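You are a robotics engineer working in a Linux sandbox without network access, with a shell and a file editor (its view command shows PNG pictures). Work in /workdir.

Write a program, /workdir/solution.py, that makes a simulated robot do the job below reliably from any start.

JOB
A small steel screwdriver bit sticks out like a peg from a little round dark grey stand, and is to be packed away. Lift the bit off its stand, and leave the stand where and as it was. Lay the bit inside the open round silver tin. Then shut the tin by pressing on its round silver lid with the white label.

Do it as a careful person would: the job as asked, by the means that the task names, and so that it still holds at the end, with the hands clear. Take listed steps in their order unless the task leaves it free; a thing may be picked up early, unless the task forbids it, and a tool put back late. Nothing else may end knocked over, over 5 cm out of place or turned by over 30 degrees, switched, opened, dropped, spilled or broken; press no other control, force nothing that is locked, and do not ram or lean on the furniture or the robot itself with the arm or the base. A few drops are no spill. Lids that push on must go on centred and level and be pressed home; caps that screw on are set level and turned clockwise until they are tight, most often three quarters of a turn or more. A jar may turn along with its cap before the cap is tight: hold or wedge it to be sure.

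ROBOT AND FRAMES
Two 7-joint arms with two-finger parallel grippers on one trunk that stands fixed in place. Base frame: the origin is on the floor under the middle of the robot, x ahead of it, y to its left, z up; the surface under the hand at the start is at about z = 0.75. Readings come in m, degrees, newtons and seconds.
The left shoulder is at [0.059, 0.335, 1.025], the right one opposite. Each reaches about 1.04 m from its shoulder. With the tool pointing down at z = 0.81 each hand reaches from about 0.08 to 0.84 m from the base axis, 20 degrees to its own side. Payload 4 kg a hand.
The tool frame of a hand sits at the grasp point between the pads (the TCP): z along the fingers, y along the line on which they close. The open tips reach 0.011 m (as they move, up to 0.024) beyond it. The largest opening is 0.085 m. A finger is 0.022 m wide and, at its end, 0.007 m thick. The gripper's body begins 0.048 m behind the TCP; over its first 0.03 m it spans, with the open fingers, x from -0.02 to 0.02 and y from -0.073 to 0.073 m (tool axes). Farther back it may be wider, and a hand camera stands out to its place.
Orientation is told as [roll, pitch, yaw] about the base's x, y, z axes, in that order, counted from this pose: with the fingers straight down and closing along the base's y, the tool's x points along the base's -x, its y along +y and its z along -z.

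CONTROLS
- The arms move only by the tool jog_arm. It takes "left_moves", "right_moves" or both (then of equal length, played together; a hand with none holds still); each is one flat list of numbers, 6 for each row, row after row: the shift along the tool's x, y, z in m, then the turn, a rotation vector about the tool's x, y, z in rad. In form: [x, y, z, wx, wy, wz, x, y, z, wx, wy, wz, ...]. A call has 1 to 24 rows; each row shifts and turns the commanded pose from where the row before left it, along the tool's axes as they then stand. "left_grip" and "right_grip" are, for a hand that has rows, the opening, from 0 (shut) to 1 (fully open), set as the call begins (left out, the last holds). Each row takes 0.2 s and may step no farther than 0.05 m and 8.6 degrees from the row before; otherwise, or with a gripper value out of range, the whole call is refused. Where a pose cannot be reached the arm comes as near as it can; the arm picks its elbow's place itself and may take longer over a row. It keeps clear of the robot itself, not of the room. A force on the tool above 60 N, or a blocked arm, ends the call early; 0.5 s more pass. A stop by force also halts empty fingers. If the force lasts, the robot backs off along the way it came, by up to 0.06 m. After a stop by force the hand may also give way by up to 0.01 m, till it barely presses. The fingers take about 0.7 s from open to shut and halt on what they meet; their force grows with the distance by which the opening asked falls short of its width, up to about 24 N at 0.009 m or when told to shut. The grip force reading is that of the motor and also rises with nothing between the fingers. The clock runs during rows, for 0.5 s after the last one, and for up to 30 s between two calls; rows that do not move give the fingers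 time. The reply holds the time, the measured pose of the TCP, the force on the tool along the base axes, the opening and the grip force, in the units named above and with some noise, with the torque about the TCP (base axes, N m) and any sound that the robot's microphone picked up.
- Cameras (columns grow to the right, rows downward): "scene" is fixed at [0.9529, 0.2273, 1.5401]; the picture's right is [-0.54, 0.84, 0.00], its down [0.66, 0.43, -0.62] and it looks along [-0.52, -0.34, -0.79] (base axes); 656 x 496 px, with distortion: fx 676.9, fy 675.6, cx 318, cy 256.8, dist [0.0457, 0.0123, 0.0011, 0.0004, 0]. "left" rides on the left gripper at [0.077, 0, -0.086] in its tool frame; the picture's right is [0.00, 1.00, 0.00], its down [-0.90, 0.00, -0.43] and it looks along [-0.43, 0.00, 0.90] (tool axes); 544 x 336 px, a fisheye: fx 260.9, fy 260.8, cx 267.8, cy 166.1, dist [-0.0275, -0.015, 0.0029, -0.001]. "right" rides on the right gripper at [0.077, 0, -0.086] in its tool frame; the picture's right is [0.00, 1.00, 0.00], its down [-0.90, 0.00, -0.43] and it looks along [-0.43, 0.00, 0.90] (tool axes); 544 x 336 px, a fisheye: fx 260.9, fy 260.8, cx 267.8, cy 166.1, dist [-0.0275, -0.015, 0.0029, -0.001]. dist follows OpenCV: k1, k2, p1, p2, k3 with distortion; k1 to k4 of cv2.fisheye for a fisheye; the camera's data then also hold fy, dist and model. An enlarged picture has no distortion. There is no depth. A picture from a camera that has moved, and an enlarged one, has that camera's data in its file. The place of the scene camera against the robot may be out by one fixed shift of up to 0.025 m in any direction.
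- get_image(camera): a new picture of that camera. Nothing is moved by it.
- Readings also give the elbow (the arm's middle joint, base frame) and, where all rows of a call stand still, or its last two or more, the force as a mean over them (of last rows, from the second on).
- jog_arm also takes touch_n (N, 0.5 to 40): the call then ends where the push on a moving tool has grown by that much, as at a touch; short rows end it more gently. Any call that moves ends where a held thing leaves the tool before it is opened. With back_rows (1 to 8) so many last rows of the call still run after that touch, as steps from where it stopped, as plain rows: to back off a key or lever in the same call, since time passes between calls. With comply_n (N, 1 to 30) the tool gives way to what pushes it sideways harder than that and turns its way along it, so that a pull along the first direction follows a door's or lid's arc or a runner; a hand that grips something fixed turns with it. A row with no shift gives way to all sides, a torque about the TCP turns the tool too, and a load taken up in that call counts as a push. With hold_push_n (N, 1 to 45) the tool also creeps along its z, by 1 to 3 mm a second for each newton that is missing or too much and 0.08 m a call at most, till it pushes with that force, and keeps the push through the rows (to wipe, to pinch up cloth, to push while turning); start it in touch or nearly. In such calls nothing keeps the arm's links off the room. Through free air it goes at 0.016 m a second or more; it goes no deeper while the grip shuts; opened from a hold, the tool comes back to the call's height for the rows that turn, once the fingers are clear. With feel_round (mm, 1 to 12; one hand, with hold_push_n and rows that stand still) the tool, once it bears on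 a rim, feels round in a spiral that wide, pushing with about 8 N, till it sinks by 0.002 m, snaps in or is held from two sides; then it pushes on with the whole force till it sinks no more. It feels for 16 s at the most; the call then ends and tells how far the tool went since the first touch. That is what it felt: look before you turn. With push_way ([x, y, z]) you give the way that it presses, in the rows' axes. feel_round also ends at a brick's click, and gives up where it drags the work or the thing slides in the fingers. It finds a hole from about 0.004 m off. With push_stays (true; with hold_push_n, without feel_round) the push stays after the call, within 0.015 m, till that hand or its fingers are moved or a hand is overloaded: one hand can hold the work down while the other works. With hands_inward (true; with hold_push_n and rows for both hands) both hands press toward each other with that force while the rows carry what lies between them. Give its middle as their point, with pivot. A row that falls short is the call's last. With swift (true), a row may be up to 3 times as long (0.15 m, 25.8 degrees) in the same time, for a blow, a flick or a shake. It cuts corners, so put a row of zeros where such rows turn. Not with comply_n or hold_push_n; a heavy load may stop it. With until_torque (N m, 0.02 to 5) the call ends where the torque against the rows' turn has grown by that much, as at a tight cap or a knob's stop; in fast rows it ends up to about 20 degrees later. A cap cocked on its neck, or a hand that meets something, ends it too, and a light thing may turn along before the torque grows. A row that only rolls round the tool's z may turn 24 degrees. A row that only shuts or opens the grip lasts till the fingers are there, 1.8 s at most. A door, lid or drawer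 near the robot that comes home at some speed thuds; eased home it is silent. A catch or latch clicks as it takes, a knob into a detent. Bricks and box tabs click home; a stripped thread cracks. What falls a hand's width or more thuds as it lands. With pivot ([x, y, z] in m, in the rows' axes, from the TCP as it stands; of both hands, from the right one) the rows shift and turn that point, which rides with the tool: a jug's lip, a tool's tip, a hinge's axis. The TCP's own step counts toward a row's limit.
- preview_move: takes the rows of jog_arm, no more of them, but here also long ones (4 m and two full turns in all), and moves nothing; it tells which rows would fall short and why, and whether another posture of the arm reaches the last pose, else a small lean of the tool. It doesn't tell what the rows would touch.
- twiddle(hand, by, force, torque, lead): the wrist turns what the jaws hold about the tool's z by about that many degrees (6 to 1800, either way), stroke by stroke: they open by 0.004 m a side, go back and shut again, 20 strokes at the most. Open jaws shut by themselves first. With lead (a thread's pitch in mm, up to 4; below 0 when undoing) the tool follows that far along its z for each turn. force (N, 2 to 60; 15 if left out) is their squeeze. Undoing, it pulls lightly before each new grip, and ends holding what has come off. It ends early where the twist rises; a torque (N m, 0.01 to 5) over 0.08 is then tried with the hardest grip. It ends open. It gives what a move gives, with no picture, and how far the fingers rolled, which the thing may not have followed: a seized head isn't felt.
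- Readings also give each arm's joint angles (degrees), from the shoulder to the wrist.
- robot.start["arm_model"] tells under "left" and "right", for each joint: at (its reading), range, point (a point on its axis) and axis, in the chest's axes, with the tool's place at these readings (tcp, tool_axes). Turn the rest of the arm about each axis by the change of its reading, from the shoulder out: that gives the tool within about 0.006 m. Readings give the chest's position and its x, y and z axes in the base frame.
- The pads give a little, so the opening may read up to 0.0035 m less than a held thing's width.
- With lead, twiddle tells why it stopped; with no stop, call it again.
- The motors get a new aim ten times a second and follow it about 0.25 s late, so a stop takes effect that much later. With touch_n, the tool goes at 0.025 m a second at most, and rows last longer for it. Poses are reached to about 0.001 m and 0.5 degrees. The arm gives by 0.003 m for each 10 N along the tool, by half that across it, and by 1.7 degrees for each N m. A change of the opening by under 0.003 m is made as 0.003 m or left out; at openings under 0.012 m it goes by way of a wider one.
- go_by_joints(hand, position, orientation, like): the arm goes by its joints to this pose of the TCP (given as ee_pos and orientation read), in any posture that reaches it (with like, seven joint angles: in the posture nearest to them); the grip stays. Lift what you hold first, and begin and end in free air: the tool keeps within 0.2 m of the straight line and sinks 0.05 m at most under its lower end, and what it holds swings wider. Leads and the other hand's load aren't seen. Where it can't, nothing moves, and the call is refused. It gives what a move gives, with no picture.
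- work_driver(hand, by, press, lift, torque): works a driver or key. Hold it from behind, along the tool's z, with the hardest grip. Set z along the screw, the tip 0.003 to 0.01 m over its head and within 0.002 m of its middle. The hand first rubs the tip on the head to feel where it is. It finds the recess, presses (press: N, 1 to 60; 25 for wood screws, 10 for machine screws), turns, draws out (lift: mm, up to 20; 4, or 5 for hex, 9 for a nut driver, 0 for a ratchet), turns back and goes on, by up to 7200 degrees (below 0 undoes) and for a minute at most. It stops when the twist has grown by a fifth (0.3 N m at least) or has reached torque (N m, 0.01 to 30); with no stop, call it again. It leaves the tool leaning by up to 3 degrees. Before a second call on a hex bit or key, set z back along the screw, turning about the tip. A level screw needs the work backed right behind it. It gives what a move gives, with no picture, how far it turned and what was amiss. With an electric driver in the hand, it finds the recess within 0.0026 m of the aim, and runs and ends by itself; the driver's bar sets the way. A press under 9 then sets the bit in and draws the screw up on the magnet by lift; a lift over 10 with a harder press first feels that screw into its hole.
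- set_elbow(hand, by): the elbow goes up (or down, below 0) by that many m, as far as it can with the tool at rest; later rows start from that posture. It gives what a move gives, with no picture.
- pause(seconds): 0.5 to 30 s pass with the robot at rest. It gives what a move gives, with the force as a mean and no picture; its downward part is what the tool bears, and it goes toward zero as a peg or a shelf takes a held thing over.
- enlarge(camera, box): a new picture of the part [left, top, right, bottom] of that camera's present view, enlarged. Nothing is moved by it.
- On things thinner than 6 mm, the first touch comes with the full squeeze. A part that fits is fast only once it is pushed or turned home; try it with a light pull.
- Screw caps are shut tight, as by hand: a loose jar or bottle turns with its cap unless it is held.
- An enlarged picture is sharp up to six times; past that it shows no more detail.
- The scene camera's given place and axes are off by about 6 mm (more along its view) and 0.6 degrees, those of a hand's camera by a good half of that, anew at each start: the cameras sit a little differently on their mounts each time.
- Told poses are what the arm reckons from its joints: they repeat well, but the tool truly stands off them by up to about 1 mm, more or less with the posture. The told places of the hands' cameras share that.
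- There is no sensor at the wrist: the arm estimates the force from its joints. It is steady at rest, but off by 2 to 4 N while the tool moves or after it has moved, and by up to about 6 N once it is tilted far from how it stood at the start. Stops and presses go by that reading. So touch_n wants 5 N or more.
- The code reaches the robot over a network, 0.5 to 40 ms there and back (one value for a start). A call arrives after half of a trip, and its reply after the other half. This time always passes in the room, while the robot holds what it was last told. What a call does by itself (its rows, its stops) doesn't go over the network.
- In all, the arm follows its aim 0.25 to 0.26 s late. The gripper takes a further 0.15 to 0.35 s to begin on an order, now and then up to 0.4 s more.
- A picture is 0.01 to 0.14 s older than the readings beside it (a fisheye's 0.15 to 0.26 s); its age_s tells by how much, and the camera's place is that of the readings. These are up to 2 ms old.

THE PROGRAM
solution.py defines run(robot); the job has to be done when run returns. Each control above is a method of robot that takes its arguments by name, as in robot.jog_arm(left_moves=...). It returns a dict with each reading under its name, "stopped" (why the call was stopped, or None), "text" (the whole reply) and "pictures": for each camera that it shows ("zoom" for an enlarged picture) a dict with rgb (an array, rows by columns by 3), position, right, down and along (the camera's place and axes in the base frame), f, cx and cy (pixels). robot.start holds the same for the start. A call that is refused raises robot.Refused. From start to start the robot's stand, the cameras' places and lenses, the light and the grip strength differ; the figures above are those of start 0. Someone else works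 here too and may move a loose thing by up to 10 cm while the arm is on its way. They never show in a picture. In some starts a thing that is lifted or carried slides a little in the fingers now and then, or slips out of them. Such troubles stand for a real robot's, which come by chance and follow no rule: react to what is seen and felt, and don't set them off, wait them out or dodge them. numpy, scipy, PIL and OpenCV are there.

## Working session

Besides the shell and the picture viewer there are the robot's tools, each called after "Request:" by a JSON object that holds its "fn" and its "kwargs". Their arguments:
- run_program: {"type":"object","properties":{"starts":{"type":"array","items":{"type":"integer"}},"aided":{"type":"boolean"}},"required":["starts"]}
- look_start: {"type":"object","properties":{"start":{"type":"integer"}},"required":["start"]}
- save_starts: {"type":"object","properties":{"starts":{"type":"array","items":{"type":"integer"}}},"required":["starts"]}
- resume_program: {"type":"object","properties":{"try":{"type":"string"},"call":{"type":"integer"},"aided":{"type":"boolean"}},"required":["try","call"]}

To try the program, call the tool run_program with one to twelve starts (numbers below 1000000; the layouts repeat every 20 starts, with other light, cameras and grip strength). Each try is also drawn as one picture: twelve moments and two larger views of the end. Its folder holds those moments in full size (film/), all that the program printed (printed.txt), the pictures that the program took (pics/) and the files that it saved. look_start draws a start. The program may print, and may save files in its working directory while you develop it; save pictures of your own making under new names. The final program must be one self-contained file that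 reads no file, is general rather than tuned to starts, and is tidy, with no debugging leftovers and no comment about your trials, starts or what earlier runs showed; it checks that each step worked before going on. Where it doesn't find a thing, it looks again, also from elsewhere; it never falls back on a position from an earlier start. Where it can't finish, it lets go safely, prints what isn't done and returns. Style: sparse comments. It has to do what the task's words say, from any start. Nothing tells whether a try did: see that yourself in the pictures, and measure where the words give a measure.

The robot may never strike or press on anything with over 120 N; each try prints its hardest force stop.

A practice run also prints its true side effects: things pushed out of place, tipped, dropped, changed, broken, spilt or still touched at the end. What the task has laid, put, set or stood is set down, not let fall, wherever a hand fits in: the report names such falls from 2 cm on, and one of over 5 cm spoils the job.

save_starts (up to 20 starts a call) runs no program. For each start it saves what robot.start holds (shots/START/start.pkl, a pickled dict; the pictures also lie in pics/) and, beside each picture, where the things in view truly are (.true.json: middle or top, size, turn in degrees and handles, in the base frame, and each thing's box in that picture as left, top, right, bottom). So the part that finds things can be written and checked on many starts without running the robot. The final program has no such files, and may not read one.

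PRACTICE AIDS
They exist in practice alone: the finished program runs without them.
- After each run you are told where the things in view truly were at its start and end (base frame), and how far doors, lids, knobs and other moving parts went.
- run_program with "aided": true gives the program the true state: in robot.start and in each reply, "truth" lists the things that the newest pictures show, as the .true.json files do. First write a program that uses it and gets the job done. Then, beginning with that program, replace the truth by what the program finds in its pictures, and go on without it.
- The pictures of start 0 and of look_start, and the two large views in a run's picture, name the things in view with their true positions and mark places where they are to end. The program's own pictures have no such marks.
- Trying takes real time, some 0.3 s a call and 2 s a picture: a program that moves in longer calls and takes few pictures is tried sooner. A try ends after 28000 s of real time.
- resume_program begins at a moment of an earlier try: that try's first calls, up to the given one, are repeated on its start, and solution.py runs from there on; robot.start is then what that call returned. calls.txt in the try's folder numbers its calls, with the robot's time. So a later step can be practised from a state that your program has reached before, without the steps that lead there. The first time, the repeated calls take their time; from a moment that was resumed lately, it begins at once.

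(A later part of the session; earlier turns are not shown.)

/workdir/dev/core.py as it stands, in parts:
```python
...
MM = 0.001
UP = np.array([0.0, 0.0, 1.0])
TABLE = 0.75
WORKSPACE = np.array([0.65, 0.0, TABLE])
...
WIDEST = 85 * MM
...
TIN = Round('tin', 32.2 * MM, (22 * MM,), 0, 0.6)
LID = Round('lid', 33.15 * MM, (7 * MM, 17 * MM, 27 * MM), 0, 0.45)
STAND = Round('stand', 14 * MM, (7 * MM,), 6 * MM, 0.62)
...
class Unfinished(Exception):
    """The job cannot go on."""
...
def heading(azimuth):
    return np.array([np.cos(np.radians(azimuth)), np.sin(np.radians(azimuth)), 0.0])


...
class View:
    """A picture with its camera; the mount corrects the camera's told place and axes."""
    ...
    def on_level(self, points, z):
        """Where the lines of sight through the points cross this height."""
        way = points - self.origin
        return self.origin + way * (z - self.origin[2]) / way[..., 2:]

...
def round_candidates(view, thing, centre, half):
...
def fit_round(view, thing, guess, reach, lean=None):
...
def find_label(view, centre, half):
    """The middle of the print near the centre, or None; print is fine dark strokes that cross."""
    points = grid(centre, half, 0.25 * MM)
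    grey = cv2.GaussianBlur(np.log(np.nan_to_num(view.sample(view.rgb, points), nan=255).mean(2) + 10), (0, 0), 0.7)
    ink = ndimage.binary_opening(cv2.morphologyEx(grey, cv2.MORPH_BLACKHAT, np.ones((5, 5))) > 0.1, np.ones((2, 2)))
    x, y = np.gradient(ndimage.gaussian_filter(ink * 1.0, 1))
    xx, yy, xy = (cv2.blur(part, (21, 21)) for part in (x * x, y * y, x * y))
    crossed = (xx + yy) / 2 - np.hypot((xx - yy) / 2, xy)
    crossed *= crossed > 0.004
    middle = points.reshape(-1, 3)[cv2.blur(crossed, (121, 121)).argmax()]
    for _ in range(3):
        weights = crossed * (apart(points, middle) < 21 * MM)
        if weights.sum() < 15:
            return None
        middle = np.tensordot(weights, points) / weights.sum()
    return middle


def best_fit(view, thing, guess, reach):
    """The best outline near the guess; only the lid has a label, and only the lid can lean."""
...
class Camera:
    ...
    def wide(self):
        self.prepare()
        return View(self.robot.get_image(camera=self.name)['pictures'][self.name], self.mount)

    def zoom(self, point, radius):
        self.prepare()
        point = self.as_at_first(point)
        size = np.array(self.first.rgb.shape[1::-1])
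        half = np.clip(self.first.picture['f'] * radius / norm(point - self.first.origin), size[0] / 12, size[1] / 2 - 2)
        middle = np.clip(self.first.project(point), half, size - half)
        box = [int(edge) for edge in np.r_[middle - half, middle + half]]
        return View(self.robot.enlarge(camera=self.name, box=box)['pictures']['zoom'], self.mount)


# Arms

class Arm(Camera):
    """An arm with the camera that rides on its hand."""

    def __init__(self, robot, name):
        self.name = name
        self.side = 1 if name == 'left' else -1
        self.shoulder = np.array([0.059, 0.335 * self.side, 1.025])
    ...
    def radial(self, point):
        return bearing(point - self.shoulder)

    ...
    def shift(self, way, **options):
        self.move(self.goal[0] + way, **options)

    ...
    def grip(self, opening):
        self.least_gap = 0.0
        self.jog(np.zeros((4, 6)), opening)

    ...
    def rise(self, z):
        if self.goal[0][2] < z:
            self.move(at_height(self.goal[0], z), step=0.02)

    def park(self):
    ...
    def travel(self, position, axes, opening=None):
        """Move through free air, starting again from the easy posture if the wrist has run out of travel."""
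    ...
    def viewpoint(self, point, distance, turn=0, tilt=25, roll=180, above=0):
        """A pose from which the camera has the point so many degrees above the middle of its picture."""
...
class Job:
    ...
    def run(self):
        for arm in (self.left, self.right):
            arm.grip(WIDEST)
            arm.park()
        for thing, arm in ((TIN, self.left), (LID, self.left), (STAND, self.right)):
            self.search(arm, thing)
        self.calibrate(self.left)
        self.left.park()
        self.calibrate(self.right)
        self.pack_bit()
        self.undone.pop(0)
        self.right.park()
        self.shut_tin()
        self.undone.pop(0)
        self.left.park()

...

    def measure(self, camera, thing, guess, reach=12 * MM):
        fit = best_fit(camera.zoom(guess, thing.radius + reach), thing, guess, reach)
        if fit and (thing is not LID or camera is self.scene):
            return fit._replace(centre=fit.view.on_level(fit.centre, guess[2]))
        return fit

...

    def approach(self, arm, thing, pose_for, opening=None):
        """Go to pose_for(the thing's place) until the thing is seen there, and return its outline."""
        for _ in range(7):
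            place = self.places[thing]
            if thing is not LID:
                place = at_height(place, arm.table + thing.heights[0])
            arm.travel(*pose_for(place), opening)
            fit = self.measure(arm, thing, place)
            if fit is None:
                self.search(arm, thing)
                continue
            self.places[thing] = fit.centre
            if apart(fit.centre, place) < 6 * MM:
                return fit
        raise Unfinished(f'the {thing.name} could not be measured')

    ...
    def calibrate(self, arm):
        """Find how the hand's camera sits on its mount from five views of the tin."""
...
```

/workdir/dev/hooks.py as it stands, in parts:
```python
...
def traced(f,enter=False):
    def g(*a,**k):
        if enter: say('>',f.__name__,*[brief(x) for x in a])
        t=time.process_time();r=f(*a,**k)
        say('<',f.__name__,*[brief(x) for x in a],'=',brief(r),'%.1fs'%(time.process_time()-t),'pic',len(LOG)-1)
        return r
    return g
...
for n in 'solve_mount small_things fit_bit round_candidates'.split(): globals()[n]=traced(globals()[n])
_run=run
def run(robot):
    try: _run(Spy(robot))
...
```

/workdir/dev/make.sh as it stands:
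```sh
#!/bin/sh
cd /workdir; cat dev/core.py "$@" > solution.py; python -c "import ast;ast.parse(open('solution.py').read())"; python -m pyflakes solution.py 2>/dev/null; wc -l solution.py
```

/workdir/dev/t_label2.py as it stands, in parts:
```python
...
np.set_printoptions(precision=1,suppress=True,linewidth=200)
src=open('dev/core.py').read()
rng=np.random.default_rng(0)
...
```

```bash
cd /workdir && cp dev/core.py dev/core_v3.py && python - <<'E'
s=open('dev/core.py').read()
a=s.index("    def measure(self, camera")
b=s.index("    def approach(self")
new='''    def measure(self, arm, thing, guess, reach=12 * MM):
        fit = best_fit(arm.zoom(guess, thing.radius + reach), thing, guess, reach)
        if fit and thing is not LID:
            return fit._replace(centre=fit.view.on_level(fit.centre, guess[2]))
        return fit

    def leads(self, arm, thing):
        """Places that may hold the thing, from the scene camera and then from a sweep over the table."""
        yield from self.scene.outlines(thing, WORKSPACE, 0.5)
        for x, y in product((0.5, 0.75), (0.2, 0, -0.2)):
            place = np.array([x, y, TABLE])
            arm.rise(TABLE + 0.18)
            arm.travel(*arm.viewpoint(place, 0.32))
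            yield from arm.outlines(thing, place, 0.25)

    def lookouts(self, arm, thing):
        """Bring the hand near one area after another and give its middle and half width."""
        if thing in self.places:
            place = self.places[thing]
            yield place, 0.16
            arm.shift(0.04 * UP - 0.05 * heading(arm.radial(place)))
            yield place, 0.16
        for place in self.leads(arm, thing):
            arm.rise(TABLE + 0.08)
            arm.travel(*arm.viewpoint(place, 0.19, above=20 if arm.least_gap else 0))
            yield place, 0.06

    def search(self, arm, thing):
        for middle, half in self.lookouts(arm, thing):
            for guess in round_candidates(arm.wide(), thing, middle, half):
                fit = self.measure(arm, thing, guess, 45 * MM if thing is LID else 12 * MM)
                if fit:
                    self.places[thing] = fit.centre
                    return
        raise Unfinished(f'the {thing.name} was not found')

'''
s=s[:a]+new+s[b:]
s=s.replace('''        return View(self.robot.enlarge(camera=self.name, box=box)['pictures']['zoom'], self.mount)
''','''        return View(self.robot.enlarge(camera=self.name, box=box)['pictures']['zoom'], self.mount)

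    def outlines(self, thing, middle, half):
        """Places in the area that show an outline of the thing's size."""
        places = []
        for guess in round_candidates(self.wide(), thing, middle, half):
            fit = fit_round(self.zoom(guess, thing.radius + 12 * MM), thing, guess, 12 * MM)
            if fit and fit.share >= thing.least_share:
                places.append(fit.view.on_level(fit.centre, guess[2]))
        return places
''')
s=s.replace("np.ones((5, 5))) > 0.1,","np.ones((5, 5))) > 0.07,")
s=s.replace('''        for thing, arm in ((TIN, self.left), (LID, self.left), (STAND, self.right)):
            self.search(arm, thing)
        self.calibrate(self.left)
''','''        self.search(self.right, STAND)
        self.right.park()
        self.search(self.left, LID)
        self.search(self.left, TIN)
        self.calibrate(self.left)
''')
open('dev/core.py','w').write(s)
E
ls shots/53/pics shots/53; cat shots/53/pics/*scene*.true.json | head -c 2500
```

```text
shots/53:
pics
start.pkl

shots/53/pics:
000_left.json
000_left.png
000_left.true.json
000_right.json
000_right.png
000_right.true.json
000_scene.json
000_scene.png
000_scene.true.json
{"time_s": 0.0, "things": [{"name": "bit stand", "centre": [0.825, -0.1, 0.758], "size": [0.028, 0.028, 0.016], "yaw": -90.0, "tilt": 0, "foot_top_z": [0.75, 0.766], "box": [503, 408, 525, 428]}, {"name": "cross bit", "centre": [0.825, -0.1, 0.771], "size": [0.004, 0.005, 0.026], "yaw": -90.0, "tilt": 0, "foot_top_z": [0.758, 0.784], "box": [513, 403, 519, 413]}, {"name": "spares tin", "centre": [0.63, 0.07, 0.761], "size": [0.064, 0.064, 0.022], "yaw": -90.0, "tilt": 0, "foot_top_z": [0.75, 0.772], "box": [493, 277, 535, 311]}, {"name": "tin lid", "centre": [0.59, 0.18, 0.754], "size": [0.069, 0.067, 0.008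], "yaw": -90.0, "tilt": 0, "foot_top_z": [0.75, 0.758], "box": [525, 254, 565, 279]}, {"name": "precision screwdriver", "centre": [0.64, 0.134, 0.757], "size": [0.019, 0.019, 0.12], "yaw": 83.0, "tilt": 92, "foot_top_z": [0.743, 0.771], "box": [520, 268, 577, 312]}, {"name": "lens cap", "centre": [0.783, 0.317, 0.822], "size": [0.09, 0.09, 0.008], "yaw": -78.0, "tilt": 90, "foot_top_z": [0.777, 0.867]}, {"name": "focus ring", "centre": [0.792, 0.319, 0.822], "handles": [[0.793, 0.319, 0.822]], "moves": "turns", "axis": [-0.98, -0.22, 0.0], "pivot": [0.799, 0.32, 0.822], "now": 20.0, "shut_open": [0.0, 120.0]}, {"name": "cross-head screwdriver", "centre": [0.454, -0.45, 0.761], "size": [0.025, 0.022, 0.188], "yaw": -90.0, "tilt": 90, "foot_top_z": [0.75, 0.772], "box": [170, 296, 214, 374]}, {"name": "tilt foot", "centre": [0.826, 0.394, 0.857], "size": [0.018, 0.018, 0.018], "yaw": -78.0, "tilt": 0, "foot_top_z": [0.848, 0.866]}]}
```

View /workdir/start0/pics/000_scene.png

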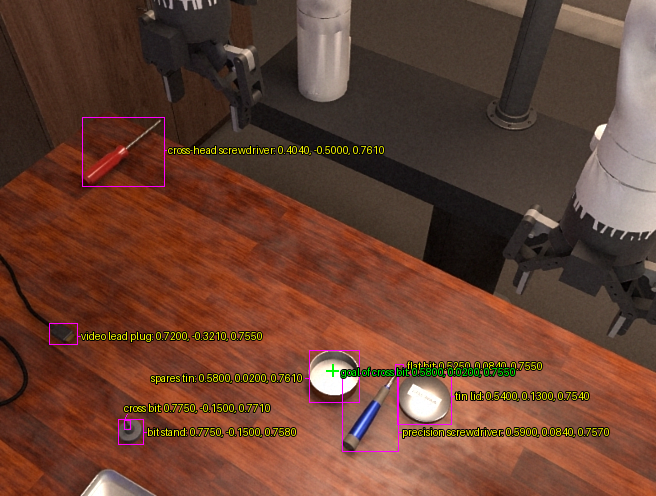

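```bash
cd /workdir && python - <<'E'
s=open('dev/hooks.py').read()
s=s.replace("_run=run\n","Camera.outlines=traced(Camera.outlines)\n_run=run\n")
open('dev/hooks.py','w').write(s)
E
cat > dev/t_search.py <<'E'

# ---- search only
def job_run(self):
    for arm in (self.left,self.right): arm.grip(WIDEST); arm.park()
    for t in (STAND,LID,TIN): print(t.name,'leads',[np.round(p,3).tolist() for p in self.scene.outlines(t,WORKSPACE,0.5)])
    self.search(self.right,STAND);self.right.park()
    self.search(self.left,LID);self.search(self.left,TIN)
    print({k.name:np.round(v,3).tolist() for k,v in self.places.items()},self.left.robot.n)
Job.run=job_run
E
dev/make.sh dev/hooks.py dev/t_search.py
```

```text
1061 solution.py
```

Request:
{"fn": "run_program", "kwargs": {"starts": [39,53,76,79,11,12,82,97,41,57,93,74]}}

```text
start 39: the program ran to its end; ended at 70 s after 196 calls; force stops 0; side effects: none; picture: runs/028_start39/film.png
truly, at the start (base frame, m): bit stand middle [0.825, -0.1, 0.758], turned -90.0 degrees; cross bit middle [0.825, -0.1, 0.771], turned -90.0 degrees; spares tin middle [0.63, 0.07, 0.761], turned -90.0 degrees; tin lid middle [0.59, 0.18, 0.754], turned -90.0 degrees; precision screwdriver middle [0.64, 0.134, 0.757], turned 83.0 degrees; cross-head screwdriver middle [0.454, -0.45, 0.761], turned -90.0 degrees; lens cap middle [0.783, 0.317, 0.822], turned -78.0 degrees; focus ring middle [0.792, 0.319, 0.822], turned to 20.0 degrees (shut 0.0, open 120.0); tilt foot middle [0.826, 0.394, 0.857], turned -78.0 degrees
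truly, at the end (base frame, m): bit stand middle [0.825, -0.1, 0.758], turned -90.0 degrees; cross bit middle [0.825, -0.1, 0.771], turned -90.0 degrees; spares tin middle [0.63, 0.07, 0.761], turned -90.0 degrees; flat bit middle [0.575, 0.134, 0.755], turned 83.0 degrees; precision screwdriver middle [0.64, 0.134, 0.757], turned 83.0 degrees; tin lid middle [0.59, 0.18, 0.754], turned -90.0 degrees; cross-head screwdriver middle [0.454, -0.45, 0.761], turned -90.0 degrees; lens cap middle [0.783, 0.317, 0.822], turned -78.0 degrees; focus ring middle [0.792, 0.319, 0.822], turned to 20.0 degrees (shut 0.0, open 120.0); mounting screw middle [0.893, -0.041, 0.758], turned 49.0 degrees; mounting screw middle [0.901, -0.022, 0.758], turned -86.0 degrees; outer pliers handle middle [0.929, 0.135, 0.756], turned to -0.0 degrees (shut 0.0, open 172.0); inner pliers handle middle [0.935, 0.148, 0.756], turned to -0.0 degrees (shut 0.0, open 172.0); mounting screw middle [0.919, -0.03, 0.758], turned -130.0 degrees; mounting screw middle [0.91, -0.051, 0.758], turned -21.0 degrees; screw dish middle [0.915, -0.045, 0.756], turned -86.0 degrees
truly, parts that move: focus ring turns from 0 (shut) to 120 (open) degrees: 20 at the start, 20 to 20 on the way, 20 at the end; outer pliers handle turns from 0 (shut) to 172 (open) degrees: -0 at the start, -0 to -0 on the way, -0 at the end; inner pliers handle turns from 0 (shut) to 172 (open) degrees: -0 at the start, -0 to -0 on the way, -0 at the end; pliers jaw turns from 0 (shut) to 25 (open) degrees: 0 at the start, 0 to 0 on the way, 0 at the end
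stand leads []
lid leads [[0.633, 0.077, 0.777], [0.625, 0.105, 0.757]]
tin leads [[0.631, 0.084, 0.772]]
{'stand': [0.827, -0.101, 0.757], 'lid': [0.596, 0.179, 0.763], 'tin': [0.635, 0.069, 0.772]} 196
The bit lies in the tin and the lid is pressed home.

start 53: the program ran to its end; ended at 44 s after 80 calls; force stops 0; side effects: none; picture: runs/028_start53/film.png
truly, at the start (base frame, m): bit stand middle [0.825, -0.1, 0.758], turned -90.0 degrees; cross bit middle [0.825, -0.1, 0.771], turned -90.0 degrees; spares tin middle [0.63, 0.07, 0.761], turned -90.0 degrees; tin lid middle [0.59, 0.18, 0.754], turned -90.0 degrees; precision screwdriver middle [0.64, 0.134, 0.757], turned 83.0 degrees; lens cap middle [0.783, 0.317, 0.822], turned -78.0 degrees; focus ring middle [0.792, 0.319, 0.822], turned to 20.0 degrees (shut 0.0, open 120.0); cross-head screwdriver middle [0.454, -0.45, 0.761], turned -90.0 degrees; tilt foot middle [0.826, 0.394, 0.857], turned -78.0 degrees
truly, at the end (base frame, m): bit stand middle [0.825, -0.1, 0.758], turned -90.0 degrees; cross bit middle [0.825, -0.1, 0.771], turned -90.0 degrees; spares tin middle [0.63, 0.07, 0.761], turned -90.0 degrees; flat bit middle [0.575, 0.134, 0.755], turned 83.0 degrees; precision screwdriver middle [0.64, 0.134, 0.757], turned 83.0 degrees; tin lid middle [0.59, 0.18, 0.754], turned -90.0 degrees; cross-head screwdriver middle [0.454, -0.45, 0.761], turned -90.0 degrees; lens cap middle [0.783, 0.317, 0.822], turned -78.0 degrees; focus ring middle [0.792, 0.319, 0.822], turned to 20.0 degrees (shut 0.0, open 120.0); mounting screw middle [0.893, -0.041, 0.758], turned 49.0 degrees; mounting screw middle [0.901, -0.022, 0.758], turned -86.0 degrees; outer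 pliers handle middle [0.929, 0.135, 0.756], turned to -0.0 degrees (shut 0.0, open 172.0); inner pliers handle middle [0.935, 0.148, 0.756], turned to -0.0 degrees (shut 0.0, open 172.0); mounting screw middle [0.919, -0.03, 0.758], turned -130.0 degrees; mounting screw middle [0.91, -0.051, 0.758], turned -21.0 degrees; screw dish middle [0.915, -0.045, 0.756], turned -86.0 degrees
truly, parts that move: focus ring turns from 0 (shut) to 120 (open) degrees: 20 at the start, 20 to 20 on the way, 20 at the end; outer pliers handle turns from 0 (shut) to 172 (open) degrees: -0 at the start, -0 to -0 on the way, -0 at the end; inner pliers handle turns from 0 (shut) to 172 (open) degrees: -0 at the start, -0 to -0 on the way, -0 at the end; first bracket arm slides from -46 (shut) to 24 (open) mm: -0 at the start, -0 to -0 on the way, -0 at the end; pliers jaw turns from 0 (shut) to 25 (open) degrees: 0 at the start, 0 to 0 on the way, 0 at the end
stand leads [[0.814, -0.088, 0.757]]
lid leads [[0.612, 0.092, 0.767], [0.592, 0.178, 0.777], [0.575, 0.2, 0.757]]
tin leads [[0.616, 0.087, 0.772], [0.588, 0.183, 0.772]]
{'stand': [0.823, -0.1, 0.757], 'lid': [0.589, 0.181, 0.755], 'tin': [0.628, 0.071, 0.772]} 80
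The bit lies in the tin and the lid is pressed home.

start 76: the program ran to its end; ended at 48 s after 85 calls; force stops 0; side effects: none; picture: runs/028_start76/film.png
truly, at the start (base frame, m): bit stand middle [0.875, -0.15, 0.758], turned -90.0 degrees; cross bit middle [0.875, -0.15, 0.771], turned -90.0 degrees; spares tin middle [0.68, 0.02, 0.761], turned -90.0 degrees; tin lid middle [0.64, 0.13, 0.754], turned -90.0 degrees; precision screwdriver middle [0.69, 0.084, 0.757], turned 83.0 degrees; cross-head screwdriver middle [0.504, -0.5, 0.761], turned -90.0 degrees; lens cap middle [0.833, 0.267, 0.822], turned -78.0 degrees; focus ring middle [0.842, 0.269, 0.822], turned to 20.0 degrees (shut 0.0, open 120.0); video lead plug middle [0.82, -0.321, 0.755], turned 0.0 degrees; tilt foot middle [0.876, 0.344, 0.857], turned -78.0 degrees; rubber foot middle [0.93, 0.255, 0.868], turned -78.0 degrees
truly, at the end (base frame, m): bit stand middle [0.875, -0.15, 0.758], turned -90.0 degrees; cross bit middle [0.875, -0.15, 0.771], turned -90.0 degrees; spares tin middle [0.68, 0.02, 0.761], turned -90.0 degrees; precision screwdriver middle [0.69, 0.084, 0.757], turned 83.0 degrees; flat bit middle [0.625, 0.084, 0.755], turned 83.0 degrees; tin lid middle [0.64, 0.13, 0.754], turned -90.0 degrees; lens cap middle [0.833, 0.267, 0.822], turned -78.0 degrees; focus ring middle [0.842, 0.269, 0.822], turned to 20.0 degrees (shut 0.0, open 120.0); cross-head screwdriver middle [0.504, -0.5, 0.761], turned -90.0 degrees; mounting screw middle [0.943, -0.091, 0.758], turned 49.0 degrees; mounting screw middle [0.951, -0.072, 0.758], turned -86.0 degrees; outer pliers handle middle [0.979, 0.085, 0.756], turned to -0.0 degrees (shut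 0.0, open 172.0); mounting screw middle [0.969, -0.08, 0.758], turned -130.0 degrees; mounting screw middle [0.96, -0.101, 0.758], turned -21.0 degrees; screw dish middle [0.965, -0.095, 0.756], turned -86.0 degrees; inner pliers handle middle [0.985, 0.098, 0.756], turned to -0.0 degrees (shut 0.0, open 172.0)
truly, parts that move: focus ring turns from 0 (shut) to 120 (open) degrees: 20 at the start, 20 to 20 on the way, 20 at the end; outer pliers handle turns from 0 (shut) to 172 (open) degrees: -0 at the start, -0 to -0 on the way, -0 at the end; pliers jaw turns from 0 (shut) to 25 (open) degrees: 0 at the start, 0 to 0 on the way, 0 at the end; inner pliers handle turns from 0 (shut) to 172 (open) degrees: -0 at the start, -0 to -0 on the way, -0 at the end; first bracket arm slides from -46 (shut) to 24 (open) mm: -0 at the start, -0 to -0 on the way, -0 at the end
stand leads [[0.892, -0.15, 0.757]]
lid leads [[0.688, 0.022, 0.757], [0.66, 0.126, 0.757], [0.703, 0.016, 0.777], [0.677, 0.116, 0.777]]
tin leads [[0.699, 0.018, 0.772], [0.673, 0.118, 0.772]]
{'stand': [0.873, -0.153, 0.757], 'lid': [0.643, 0.13, 0.761], 'tin': [0.682, 0.02, 0.772]} 85
The bit lies in the tin and the lid is pressed home.

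start 79: the program ran to its end; ended at 44 s after 79 calls; force stops 0; side effects: none; picture: runs/028_start79/film.png
truly, at the start (base frame, m): bit stand middle [0.825, -0.1, 0.758], turned -90.0 degrees; cross bit middle [0.825, -0.1, 0.771], turned -90.0 degrees; spares tin middle [0.63, 0.07, 0.761], turned -90.0 degrees; tin lid middle [0.59, 0.18, 0.754], turned -90.0 degrees; precision screwdriver middle [0.64, 0.134, 0.757], turned 83.0 degrees; lens cap middle [0.783, 0.317, 0.822], turned -78.0 degrees; focus ring middle [0.792, 0.319, 0.822], turned to 20.0 degrees (shut 0.0, open 120.0); cross-head screwdriver middle [0.454, -0.45, 0.761], turned -90.0 degrees; tilt foot middle [0.826, 0.394, 0.857], turned -78.0 degrees; video lead plug middle [0.77, -0.271, 0.755], turned 0.0 degrees; rubber foot middle [0.88, 0.305, 0.868], turned -78.0 degrees
truly, at the end (base frame, m): bit stand middle [0.825, -0.1, 0.758], turned -90.0 degrees; cross bit middle [0.825, -0.1, 0.771], turned -90.0 degrees; spares tin middle [0.63, 0.07, 0.761], turned -90.0 degrees; flat bit middle [0.575, 0.134, 0.755], turned 83.0 degrees; precision screwdriver middle [0.64, 0.134, 0.757], turned 83.0 degrees; tin lid middle [0.59, 0.18, 0.754], turned -90.0 degrees; cross-head screwdriver middle [0.454, -0.45, 0.761], turned -90.0 degrees; lens cap middle [0.783, 0.317, 0.822], turned -78.0 degrees; focus ring middle [0.792, 0.319, 0.822], turned to 20.0 degrees (shut 0.0, open 120.0); mounting screw middle [0.893, -0.041, 0.758], turned 49.0 degrees; mounting screw middle [0.901, -0.022, 0.758], turned -86.0 degrees; outer pliers handle middle [0.929, 0.135, 0.756], turned to -0.0 degrees (shut 0.0, open 172.0); rubber foot middle [0.88, 0.305, 0.868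], turned -78.0 degrees; inner pliers handle middle [0.935, 0.148, 0.756], turned to -0.0 degrees (shut 0.0, open 172.0); mounting screw middle [0.919, -0.03, 0.758], turned -130.0 degrees; mounting screw middle [0.91, -0.051, 0.758], turned -21.0 degrees
truly, parts that move: focus ring turns from 0 (shut) to 120 (open) degrees: 20 at the start, 20 to 20 on the way, 20 at the end; outer pliers handle turns from 0 (shut) to 172 (open) degrees: -0 at the start, -0 to -0 on the way, -0 at the end; inner pliers handle turns from 0 (shut) to 172 (open) degrees: -0 at the start, -0 to -0 on the way, -0 at the end; pliers jaw turns from 0 (shut) to 25 (open) degrees: 0 at the start, 0 to 0 on the way, 0 at the end
stand leads [[0.825, -0.088, 0.757]]
lid leads [[0.627, 0.088, 0.767], [0.595, 0.186, 0.767]]
tin leads [[0.63, 0.084, 0.772], [0.597, 0.181, 0.772]]
{'stand': [0.822, -0.099, 0.757], 'lid': [0.59, 0.179, 0.765], 'tin': [0.63, 0.068, 0.772]} 79
The bit lies in the tin and the lid is pressed home.

start 11: the program ran to its end; ended at 43 s after 84 calls; force stops 0; side effects: none; picture: runs/028_start11/film.png
truly, at the start (base frame, m): bit stand middle [0.825, -0.1, 0.758], turned -90.0 degrees; cross bit middle [0.825, -0.1, 0.771], turned -90.0 degrees; spares tin middle [0.63, 0.07, 0.761], turned -90.0 degrees; tin lid middle [0.59, 0.18, 0.754], turned -90.0 degrees; flat bit middle [0.575, 0.134, 0.755], turned 83.0 degrees; precision screwdriver middle [0.64, 0.134, 0.757], turned 83.0 degrees; lens cap middle [0.783, 0.317, 0.822], turned -78.0 degrees; focus ring middle [0.792, 0.319, 0.822], turned to 20.0 degrees (shut 0.0, open 120.0); video lead plug middle [0.77, -0.271, 0.755], turned 0.0 degrees; cross-head screwdriver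 middle [0.454, -0.45, 0.761], turned -90.0 degrees; tilt foot middle [0.826, 0.394, 0.857], turned -78.0 degrees
truly, at the end (base frame, m): bit stand middle [0.825, -0.1, 0.758], turned -90.0 degrees; cross bit middle [0.825, -0.1, 0.771], turned -90.0 degrees; spares tin middle [0.63, 0.07, 0.761], turned -90.0 degrees; flat bit middle [0.575, 0.134, 0.755], turned 83.0 degrees; precision screwdriver middle [0.64, 0.134, 0.757], turned 83.0 degrees; tin lid middle [0.59, 0.18, 0.754], turned -90.0 degrees; cross-head screwdriver middle [0.454, -0.45, 0.761], turned -90.0 degrees; lens cap middle [0.783, 0.317, 0.822], turned -78.0 degrees; focus ring middle [0.792, 0.319, 0.822], turned to 20.0 degrees (shut 0.0, open 120.0); mounting screw middle [0.893, -0.041, 0.758], turned 49.0 degrees; mounting screw middle [0.901, -0.022, 0.758], turned -86.0 degrees; outer pliers handle middle [0.929, 0.135, 0.756], turned to -0.0 degrees (shut 0.0, open 172.0); mounting screw middle [0.919, -0.03, 0.758], turned -130.0 degrees; mounting screw middle [0.91, -0.051, 0.758], turned -21.0 degrees; screw dish middle [0.915, -0.045, 0.756], turned -86.0 degrees; inner pliers handle middle [0.935, 0.148, 0.756], turned to -0.0 degrees (shut 0.0, open 172.0)
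truly, parts that move: focus ring turns from 0 (shut) to 120 (open) degrees: 20 at the start, 20 to 20 on the way, 20 at the end; outer pliers handle turns from 0 (shut) to 172 (open) degrees: -0 at the start, -0 to -0 on the way, -0 at the end; inner pliers handle turns from 0 (shut) to 172 (open) degrees: -0 at the start, -0 to -0 on the way, -0 at the end
stand leads [[0.837, -0.106, 0.757]]
lid leads [[0.632, 0.05, 0.757], [0.642, 0.067, 0.777], [0.605, 0.18, 0.767]]
tin leads [[0.64, 0.063, 0.772], [0.608, 0.183, 0.772]]
{'stand': [0.827, -0.096, 0.757], 'lid': [0.59, 0.182, 0.753], 'tin': [0.631, 0.071, 0.772]} 84
The bit lies in the tin and the lid is pressed home.

start 12: the program ran to its end; ended at 43 s after 79 calls; force stops 0; side effects: none; picture: runs/028_start12/film.png
truly, at the start (base frame, m): bit stand middle [0.875, -0.15, 0.758], turned -90.0 degrees; cross bit middle [0.875, -0.15, 0.771], turned -90.0 degrees; spares tin middle [0.68, 0.02, 0.761], turned -90.0 degrees; tin lid middle [0.64, 0.13, 0.754], turned -90.0 degrees; flat bit middle [0.625, 0.084, 0.755], turned 83.0 degrees; precision screwdriver middle [0.69, 0.084, 0.757], turned 83.0 degrees; lens cap middle [0.833, 0.267, 0.822], turned -78.0 degrees; focus ring middle [0.842, 0.269, 0.822], turned to 20.0 degrees (shut 0.0, open 120.0); tilt foot middle [0.876, 0.344, 0.857], turned -78.0 degrees; cross-head screwdriver middle [0.504, -0.5, 0.761], turned -90.0 degrees; rubber foot middle [0.93, 0.255, 0.868], turned -78.0 degrees; video lead plug middle [0.82, -0.321, 0.755], turned 0.0 degrees
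truly, at the end (base frame, m): bit stand middle [0.875, -0.15, 0.758], turned -90.0 degrees; cross bit middle [0.875, -0.15, 0.771], turned -90.0 degrees; spares tin middle [0.68, 0.02, 0.761], turned -90.0 degrees; flat bit middle [0.625, 0.084, 0.755], turned 83.0 degrees; precision screwdriver middle [0.69, 0.084, 0.757], turned 83.0 degrees; tin lid middle [0.64, 0.13, 0.754], turned -90.0 degrees; lens cap middle [0.833, 0.267, 0.822], turned -78.0 degrees; focus ring middle [0.842, 0.269, 0.822], turned to 20.0 degrees (shut 0.0, open 120.0); cross-head screwdriver middle [0.504, -0.5, 0.761], turned -90.0 degrees; mounting screw middle [0.943, -0.091, 0.758], turned 49.0 degrees; mounting screw middle [0.951, -0.072, 0.758], turned -86.0 degrees; outer pliers handle middle [0.979, 0.085, 0.756], turned to -0.0 degrees (shut 0.0, open 172.0); mounting screw middle [0.969, -0.08, 0.758], turned -130.0 degrees; mounting screw middle [0.96, -0.101, 0.758], turned -21.0 degrees; screw dish middle [0.965, -0.095, 0.756], turned -86.0 degrees; inner pliers handle middle [0.985, 0.098, 0.756], turned to -0.0 degrees (shut 0.0, open 172.0)
truly, parts that move: focus ring turns from 0 (shut) to 120 (open) degrees: 20 at the start, 20 to 20 on the way, 20 at the end; outer pliers handle turns from 0 (shut) to 172 (open) degrees: -0 at the start, -0 to -0 on the way, -0 at the end; inner pliers handle turns from 0 (shut) to 172 (open) degrees: -0 at the start, -0 to -0 on the way, -0 at the end; pliers jaw turns from 0 (shut) to 25 (open) degrees: 0 at the start, 0 to 0 on the way, 0 at the end
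stand leads [[0.882, -0.157, 0.757]]
lid leads [[0.684, 0.008, 0.777], [0.642, 0.122, 0.757], [0.647, 0.103, 0.777]]
tin leads [[0.683, 0.012, 0.772], [0.646, 0.107, 0.772]]
{'stand': [0.874, -0.149, 0.757], 'lid': [0.642, 0.129, 0.764], 'tin': [0.682, 0.019, 0.772]} 79
The bit lies in the tin and the lid is pressed home.

start 82: the program ran to its end; ended at 40 s after 78 calls; force stops 0; side effects: none; picture: runs/028_start82/film.png
truly, at the start (base frame, m): bit stand middle [0.825, -0.1, 0.758], turned -90.0 degrees; cross bit middle [0.825, -0.1, 0.771], turned -90.0 degrees; spares tin middle [0.63, 0.07, 0.761], turned -90.0 degrees; tin lid middle [0.59, 0.18, 0.754], turned -90.0 degrees; flat bit middle [0.575, 0.134, 0.755], turned 83.0 degrees; precision screwdriver middle [0.64, 0.134, 0.757], turned 83.0 degrees; lens cap middle [0.783, 0.317, 0.822], turned -78.0 degrees; focus ring middle [0.792, 0.319, 0.822], turned to 20.0 degrees (shut 0.0, open 120.0); tilt foot middle [0.826, 0.394, 0.857], turned -77.0 degrees
truly, at the end (base frame, m): bit stand middle [0.825, -0.1, 0.758], turned -90.0 degrees; cross bit middle [0.825, -0.1, 0.771], turned -90.0 degrees; spares tin middle [0.63, 0.07, 0.761], turned -90.0 degrees; flat bit middle [0.575, 0.134, 0.755], turned 83.0 degrees; precision screwdriver middle [0.64, 0.134, 0.757], turned 83.0 degrees; tin lid middle [0.59, 0.18, 0.754], turned -90.0 degrees; cross-head screwdriver middle [0.454, -0.45, 0.761], turned -90.0 degrees; lens cap middle [0.783, 0.317, 0.822], turned -78.0 degrees; mounting screw middle [0.893, -0.041, 0.758], turned 49.0 degrees; focus ring middle [0.792, 0.319, 0.822], turned to 20.0 degrees (shut 0.0, open 120.0); mounting screw middle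 [0.901, -0.022, 0.758], turned -86.0 degrees; mounting screw middle [0.919, -0.03, 0.758], turned -130.0 degrees; mounting screw middle [0.91, -0.05, 0.758], turned -21.0 degrees; screw dish middle [0.915, -0.045, 0.756], turned -86.0 degrees; outer pliers handle middle [0.929, 0.135, 0.756], turned to -0.0 degrees (shut 0.0, open 172.0); inner pliers handle middle [0.935, 0.148, 0.756], turned to -0.0 degrees (shut 0.0, open 172.0)
truly, parts that move: focus ring turns from 0 (shut) to 120 (open) degrees: 20 at the start, 20 to 20 on the way, 20 at the end; outer pliers handle turns from 0 (shut) to 172 (open) degrees: -0 at the start, -0 to -0 on the way, -0 at the end; inner pliers handle turns from 0 (shut) to 172 (open) degrees: -0 at the start, -0 to -0 on the way, -0 at the end; pliers jaw turns from 0 (shut) to 25 (open) degrees: 0 at the start, 0 to 0 on the way, 0 at the end
stand leads [[0.834, -0.125, 0.757]]
lid leads [[0.634, 0.045, 0.767], [0.597, 0.158, 0.757]]
tin leads [[0.636, 0.047, 0.772], [0.603, 0.161, 0.772]]
{'stand': [0.824, -0.1, 0.757], 'lid': [0.593, 0.182, 0.757], 'tin': [0.633, 0.071, 0.772]} 78
The bit lies in the tin and the lid is pressed home.

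start 97: the program ran to its end; ended at 40 s after 73 calls; force stops 0; side effects: none; picture: runs/028_start97/film.png
truly, at the start (base frame, m): bit stand middle [0.825, -0.1, 0.758], turned -90.0 degrees; cross bit middle [0.825, -0.1, 0.771], turned -90.0 degrees; spares tin middle [0.63, 0.07, 0.761], turned -90.0 degrees; tin lid middle [0.59, 0.18, 0.754], turned -90.0 degrees; flat bit middle [0.575, 0.134, 0.755], turned 83.0 degrees; precision screwdriver middle [0.64, 0.134, 0.757], turned 83.0 degrees; lens cap middle [0.783, 0.317, 0.822], turned -78.0 degrees; focus ring middle [0.792, 0.319, 0.822], turned to 20.0 degrees (shut 0.0, open 120.0); tilt foot middle [0.826, 0.394, 0.857], turned -78.0 degrees; rubber foot middle [0.88, 0.305, 0.868], turned -78.0 degrees; cross-head screwdriver middle [0.454, -0.45, 0.761], turned -90.0 degrees
truly, at the end (base frame, m): bit stand middle [0.825, -0.1, 0.758], turned -90.0 degrees; cross bit middle [0.825, -0.1, 0.771], turned -90.0 degrees; spares tin middle [0.63, 0.07, 0.761], turned -90.0 degrees; flat bit middle [0.575, 0.134, 0.755], turned 83.0 degrees; precision screwdriver middle [0.64, 0.134, 0.757], turned 83.0 degrees; tin lid middle [0.59, 0.18, 0.754], turned -90.0 degrees; cross-head screwdriver middle [0.454, -0.45, 0.761], turned -90.0 degrees; lens cap middle [0.783, 0.317, 0.822], turned -78.0 degrees; focus ring middle [0.792, 0.319, 0.822], turned to 20.0 degrees (shut 0.0, open 120.0); mounting screw middle [0.893, -0.041, 0.758], turned 49.0 degrees; mounting screw middle [0.901, -0.022, 0.758], turned -86.0 degrees; outer pliers handle middle [0.929, 0.135, 0.756], turned to -0.0 degrees (shut 0.0, open 172.0); rubber foot middle [0.88, 0.305, 0.868],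 turned -78.0 degrees; mounting screw middle [0.919, -0.03, 0.758], turned -130.0 degrees; inner pliers handle middle [0.935, 0.148, 0.756], turned to -0.0 degrees (shut 0.0, open 172.0); mounting screw middle [0.91, -0.051, 0.758], turned -21.0 degrees
truly, parts that move: focus ring turns from 0 (shut) to 120 (open) degrees: 20 at the start, 20 to 20 on the way, 20 at the end; outer pliers handle turns from 0 (shut) to 172 (open) degrees: -0 at the start, -0 to -0 on the way, -0 at the end; inner pliers handle turns from 0 (shut) to 172 (open) degrees: -0 at the start, -0 to -0 on the way, -0 at the end; pliers jaw turns from 0 (shut) to 25 (open) degrees: 0 at the start, 0 to 0 on the way, 0 at the end
stand leads [[0.805, -0.093, 0.757]]
lid leads [[0.573, 0.178, 0.767], [0.611, 0.074, 0.777]]
tin leads [[0.575, 0.173, 0.772], [0.609, 0.078, 0.772]]
{'stand': [0.826, -0.1, 0.757], 'lid': [0.589, 0.18, 0.761], 'tin': [0.629, 0.07, 0.772]} 73
The bit lies in the tin and the lid is pressed home.

start 41: the program ran to its end; ended at 73 s after 176 calls; force stops 0; side effects: none; picture: runs/028_start41/film.png
truly, at the start (base frame, m): bit stand middle [0.875, -0.15, 0.758], turned -90.0 degrees; cross bit middle [0.875, -0.15, 0.771], turned -90.0 degrees; spares tin middle [0.68, 0.02, 0.761], turned -90.0 degrees; cross-head screwdriver middle [0.504, -0.5, 0.761], turned -90.0 degrees; tin lid middle [0.64, 0.13, 0.754], turned -90.0 degrees; precision screwdriver middle [0.69, 0.084, 0.757], turned 83.0 degrees
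truly, at the end (base frame, m): bit stand middle [0.875, -0.15, 0.758], turned -90.0 degrees; cross bit middle [0.875, -0.15, 0.771], turned -90.0 degrees; spares tin middle [0.68, 0.02, 0.761], turned -90.0 degrees; flat bit middle [0.625, 0.084, 0.755], turned 83.0 degrees; precision screwdriver middle [0.69, 0.084, 0.757], turned 83.0 degrees; tin lid middle [0.64, 0.13, 0.754], turned -90.0 degrees; lens cap middle [0.833, 0.267, 0.822], turned -78.0 degrees; focus ring middle [0.842, 0.269, 0.822], turned to 20.0 degrees (shut 0.0, open 120.0); cross-head screwdriver middle [0.504, -0.5, 0.761], turned -90.0 degrees; mounting screw middle [0.943, -0.091, 0.758], turned 49.0 degrees; mounting screw middle [0.951, -0.072, 0.758], turned -86.0 degrees; outer pliers handle middle [0.979, 0.085, 0.756], turned to -0.0 degrees (shut 0.0, open 172.0); mounting screw middle [0.969, -0.08, 0.758], turned -130.0 degrees; mounting screw middle [0.96, -0.101, 0.758], turned -21.0 degrees; inner pliers handle middle [0.985, 0.098, 0.756], turned to -0.0 degrees (shut 0.0, open 172.0); screw dish middle [0.965, -0.095, 0.756], turned -86.0 degrees
truly, parts that move: focus ring turns from 0 (shut) to 120 (open) degrees: 20 at the start, 20 to 20 on the way, 20 at the end; outer pliers handle turns from 0 (shut) to 172 (open) degrees: -0 at the start, -0 to -0 on the way, -0 at the end; inner pliers handle turns from 0 (shut) to 172 (open) degrees: -0 at the start, -0 to -0 on the way, -0 at the end; first bracket arm slides from -46 (shut) to 24 (open) mm: -0 at the start, -0 to -0 on the way, -0 at the end; pliers jaw turns from 0 (shut) to 25 (open) degrees: 0 at the start, 0 to 0 on the way, 0 at the end
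stand leads []
lid leads [[0.684, 0.005, 0.777], [0.676, 0.038, 0.757]]
tin leads [[0.682, 0.013, 0.772]]
{'stand': [0.875, -0.148, 0.757], 'lid': [0.643, 0.127, 0.755], 'tin': [0.682, 0.018, 0.772]} 176
The bit lies in the tin and the lid is pressed home.

start 57: the program ran to its end; ended at 39 s after 78 calls; force stops 0; side effects: none; picture: runs/028_start57/film.png
truly, at the start (base frame, m): bit stand middle [0.825, -0.1, 0.758], turned -90.0 degrees; spares tin middle [0.63, 0.07, 0.761], turned -90.0 degrees; cross-head screwdriver middle [0.454, -0.45, 0.761], turned -90.0 degrees; tin lid middle [0.59, 0.18, 0.754], turned -90.0 degrees; flat bit middle [0.575, 0.134, 0.755], turned 83.0 degrees; precision screwdriver middle [0.64, 0.134, 0.757], turned 83.0 degrees; lens cap middle [0.783, 0.317, 0.822], turned -78.0 degrees; focus ring middle [0.792, 0.319, 0.822], turned to 20.0 degrees (shut 0.0, open 120.0); tilt foot middle [0.826, 0.394, 0.857], turned -78.0 degrees
truly, at the end (base frame, m): bit stand middle [0.825, -0.1, 0.758], turned -90.0 degrees; cross bit middle [0.825, -0.1, 0.771], turned -90.0 degrees; spares tin middle [0.63, 0.07, 0.761], turned -90.0 degrees; flat bit middle [0.575, 0.134, 0.755], turned 83.0 degrees; precision screwdriver middle [0.64, 0.134, 0.757], turned 83.0 degrees; tin lid middle [0.59, 0.18, 0.754], turned -90.0 degrees; cross-head screwdriver middle [0.454, -0.45, 0.761], turned -90.0 degrees; lens cap middle [0.783, 0.317, 0.822], turned -78.0 degrees; focus ring middle [0.792, 0.319, 0.822], turned to 20.0 degrees (shut 0.0, open 120.0); mounting screw middle [0.893, -0.041, 0.758], turned 49.0 degrees; mounting screw middle [0.901, -0.022, 0.758], turned -86.0 degrees; outer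 pliers handle middle [0.929, 0.135, 0.756], turned to -0.0 degrees (shut 0.0, open 172.0); inner pliers handle middle [0.935, 0.148, 0.756], turned to -0.0 degrees (shut 0.0, open 172.0); mounting screw middle [0.919, -0.03, 0.758], turned -130.0 degrees; mounting screw middle [0.91, -0.051, 0.758], turned -21.0 degrees; screw dish middle [0.915, -0.045, 0.756], turned -86.0 degrees
truly, parts that move: focus ring turns from 0 (shut) to 120 (open) degrees: 20 at the start, 20 to 20 on the way, 20 at the end; outer pliers handle turns from 0 (shut) to 172 (open) degrees: -0 at the start, -0 to -0 on the way, -0 at the end; inner pliers handle turns from 0 (shut) to 172 (open) degrees: -0 at the start, -0 to -0 on the way, -0 at the end; first bracket arm slides from -46 (shut) to 24 (open) mm: -0 at the start, -0 to -0 on the way, -0 at the end; pliers jaw turns from 0 (shut) to 25 (open) degrees: 0 at the start, 0 to 0 on the way, 0 at the end
stand leads [[0.811, -0.091, 0.757]]
lid leads [[0.589, 0.18, 0.777], [0.576, 0.191, 0.757], [0.612, 0.083, 0.767]]
tin leads [[0.586, 0.183, 0.772], [0.616, 0.081, 0.772]]
{'stand': [0.827, -0.1, 0.757], 'lid': [0.59, 0.179, 0.752], 'tin': [0.629, 0.068, 0.772]} 78
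The bit lies in the tin and the lid is pressed home.

start 93: the program ran to its end; ended at 82 s after 219 calls; force stops 0; side effects: none; picture: runs/028_start93/film.png
truly, at the start (base frame, m): bit stand middle [0.825, -0.1, 0.758], turned -90.0 degrees; cross bit middle [0.825, -0.1, 0.771], turned -90.0 degrees; spares tin middle [0.63, 0.07, 0.761], turned -90.0 degrees; tin lid middle [0.59, 0.18, 0.754], turned -90.0 degrees; cross-head screwdriver middle [0.454, -0.45, 0.761], turned -90.0 degrees; precision screwdriver middle [0.64, 0.134, 0.757], turned 83.0 degrees
truly, at the end (base frame, m): bit stand middle [0.825, -0.1, 0.758], turned -90.0 degrees; cross bit middle [0.825, -0.1, 0.771], turned -90.0 degrees; spares tin middle [0.63, 0.07, 0.761], turned -90.0 degrees; flat bit middle [0.575, 0.134, 0.755], turned 83.0 degrees; precision screwdriver middle [0.64, 0.134, 0.757], turned 83.0 degrees; tin lid middle [0.59, 0.18, 0.754], turned -90.0 degrees; cross-head screwdriver middle [0.454, -0.45, 0.761], turned -90.0 degrees; lens cap middle [0.783, 0.317, 0.822], turned -78.0 degrees; focus ring middle [0.792, 0.319, 0.822], turned to 20.0 degrees (shut 0.0, open 120.0); mounting screw middle [0.893, -0.041, 0.758], turned 49.0 degrees; mounting screw middle [0.901, -0.022, 0.758], turned -86.0 degrees; outer pliers handle middle [0.929, 0.135, 0.756], turned to -0.0 degrees (shut 0.0, open 172.0); mounting screw middle [0.919, -0.03, 0.758], turned -130.0 degrees; mounting screw middle [0.91, -0.051, 0.758], turned -21.0 degrees; inner pliers handle middle [0.935, 0.148, 0.756], turned to -0.0 degrees (shut 0.0, open 172.0); screw dish middle [0.915, -0.045, 0.756], turned -86.0 degrees
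truly, parts that move: focus ring turns from 0 (shut) to 120 (open) degrees: 20 at the start, 20 to 20 on the way, 20 at the end; outer pliers handle turns from 0 (shut) to 172 (open) degrees: -0 at the start, -0 to -0 on the way, -0 at the end; inner pliers handle turns from 0 (shut) to 172 (open) degrees: -0 at the start, -0 to -0 on the way, -0 at the end; pliers jaw turns from 0 (shut) to 25 (open) degrees: 0 at the start, 0 to 0 on the way, 0 at the end
stand leads []
lid leads [[0.624, 0.071, 0.777], [0.614, 0.105, 0.757]]
tin leads [[0.621, 0.08, 0.772]]
{'stand': [0.819, -0.098, 0.757], 'lid': [0.591, 0.181, 0.757], 'tin': [0.63, 0.072, 0.772]} 219
The bit lies in the tin and the lid is pressed home.

start 74: the program ran to its end; ended at 40 s after 73 calls; force stops 0; side effects: none; picture: runs/028_start74/film.png
truly, at the start (base frame, m): bit stand middle [0.875, -0.15, 0.758], turned -90.0 degrees; cross bit middle [0.875, -0.15, 0.771], turned -90.0 degrees; spares tin middle [0.68, 0.02, 0.761], turned -90.0 degrees; tin lid middle [0.64, 0.13, 0.754], turned -90.0 degrees
truly, at the end (base frame, m): bit stand middle [0.875, -0.15, 0.758], turned -90.0 degrees; cross bit middle [0.875, -0.15, 0.771], turned -90.0 degrees; spares tin middle [0.68, 0.02, 0.761], turned -90.0 degrees; flat bit middle [0.625, 0.084, 0.755], turned 83.0 degrees; precision screwdriver middle [0.69, 0.084, 0.757], turned 83.0 degrees; tin lid middle [0.64, 0.13, 0.754], turned -90.0 degrees; lens cap middle [0.833, 0.267, 0.822], turned -78.0 degrees; cross-head screwdriver middle [0.504, -0.5, 0.761], turned -90.0 degrees; focus ring middle [0.842, 0.269, 0.822], turned to 20.0 degrees (shut 0.0, open 120.0); mounting screw middle [0.943, -0.091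, 0.758], turned 49.0 degrees; mounting screw middle [0.951, -0.072, 0.758], turned -86.0 degrees; outer pliers handle middle [0.979, 0.085, 0.756], turned to -0.0 degrees (shut 0.0, open 172.0); mounting screw middle [0.969, -0.08, 0.758], turned -130.0 degrees; mounting screw middle [0.96, -0.1, 0.758], turned -21.0 degrees; screw dish middle [0.965, -0.095, 0.756], turned -86.0 degrees; inner pliers handle middle [0.985, 0.098, 0.756], turned to -0.0 degrees (shut 0.0, open 172.0)
truly, parts that move: focus ring turns from 0 (shut) to 120 (open) degrees: 20 at the start, 20 to 20 on the way, 20 at the end; outer pliers handle turns from 0 (shut) to 172 (open) degrees: -0 at the start, -0 to -0 on the way, -0 at the end; inner pliers handle turns from 0 (shut) to 172 (open) degrees: -0 at the start, -0 to -0 on the way, -0 at the end; pliers jaw turns from 0 (shut) to 25 (open) degrees: 0 at the start, 0 to 0 on the way, 0 at the end
stand leads [[0.872, -0.159, 0.757]]
lid leads [[0.64, 0.104, 0.777], [0.634, 0.123, 0.757], [0.676, 0.008, 0.777], [0.671, 0.024, 0.757]]
tin leads [[0.639, 0.109, 0.772], [0.675, 0.012, 0.772]]
{'stand': [0.875, -0.15, 0.757], 'lid': [0.641, 0.128, 0.757], 'tin': [0.681, 0.018, 0.772]} 73
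The bit lies in the tin and the lid is pressed home.
```

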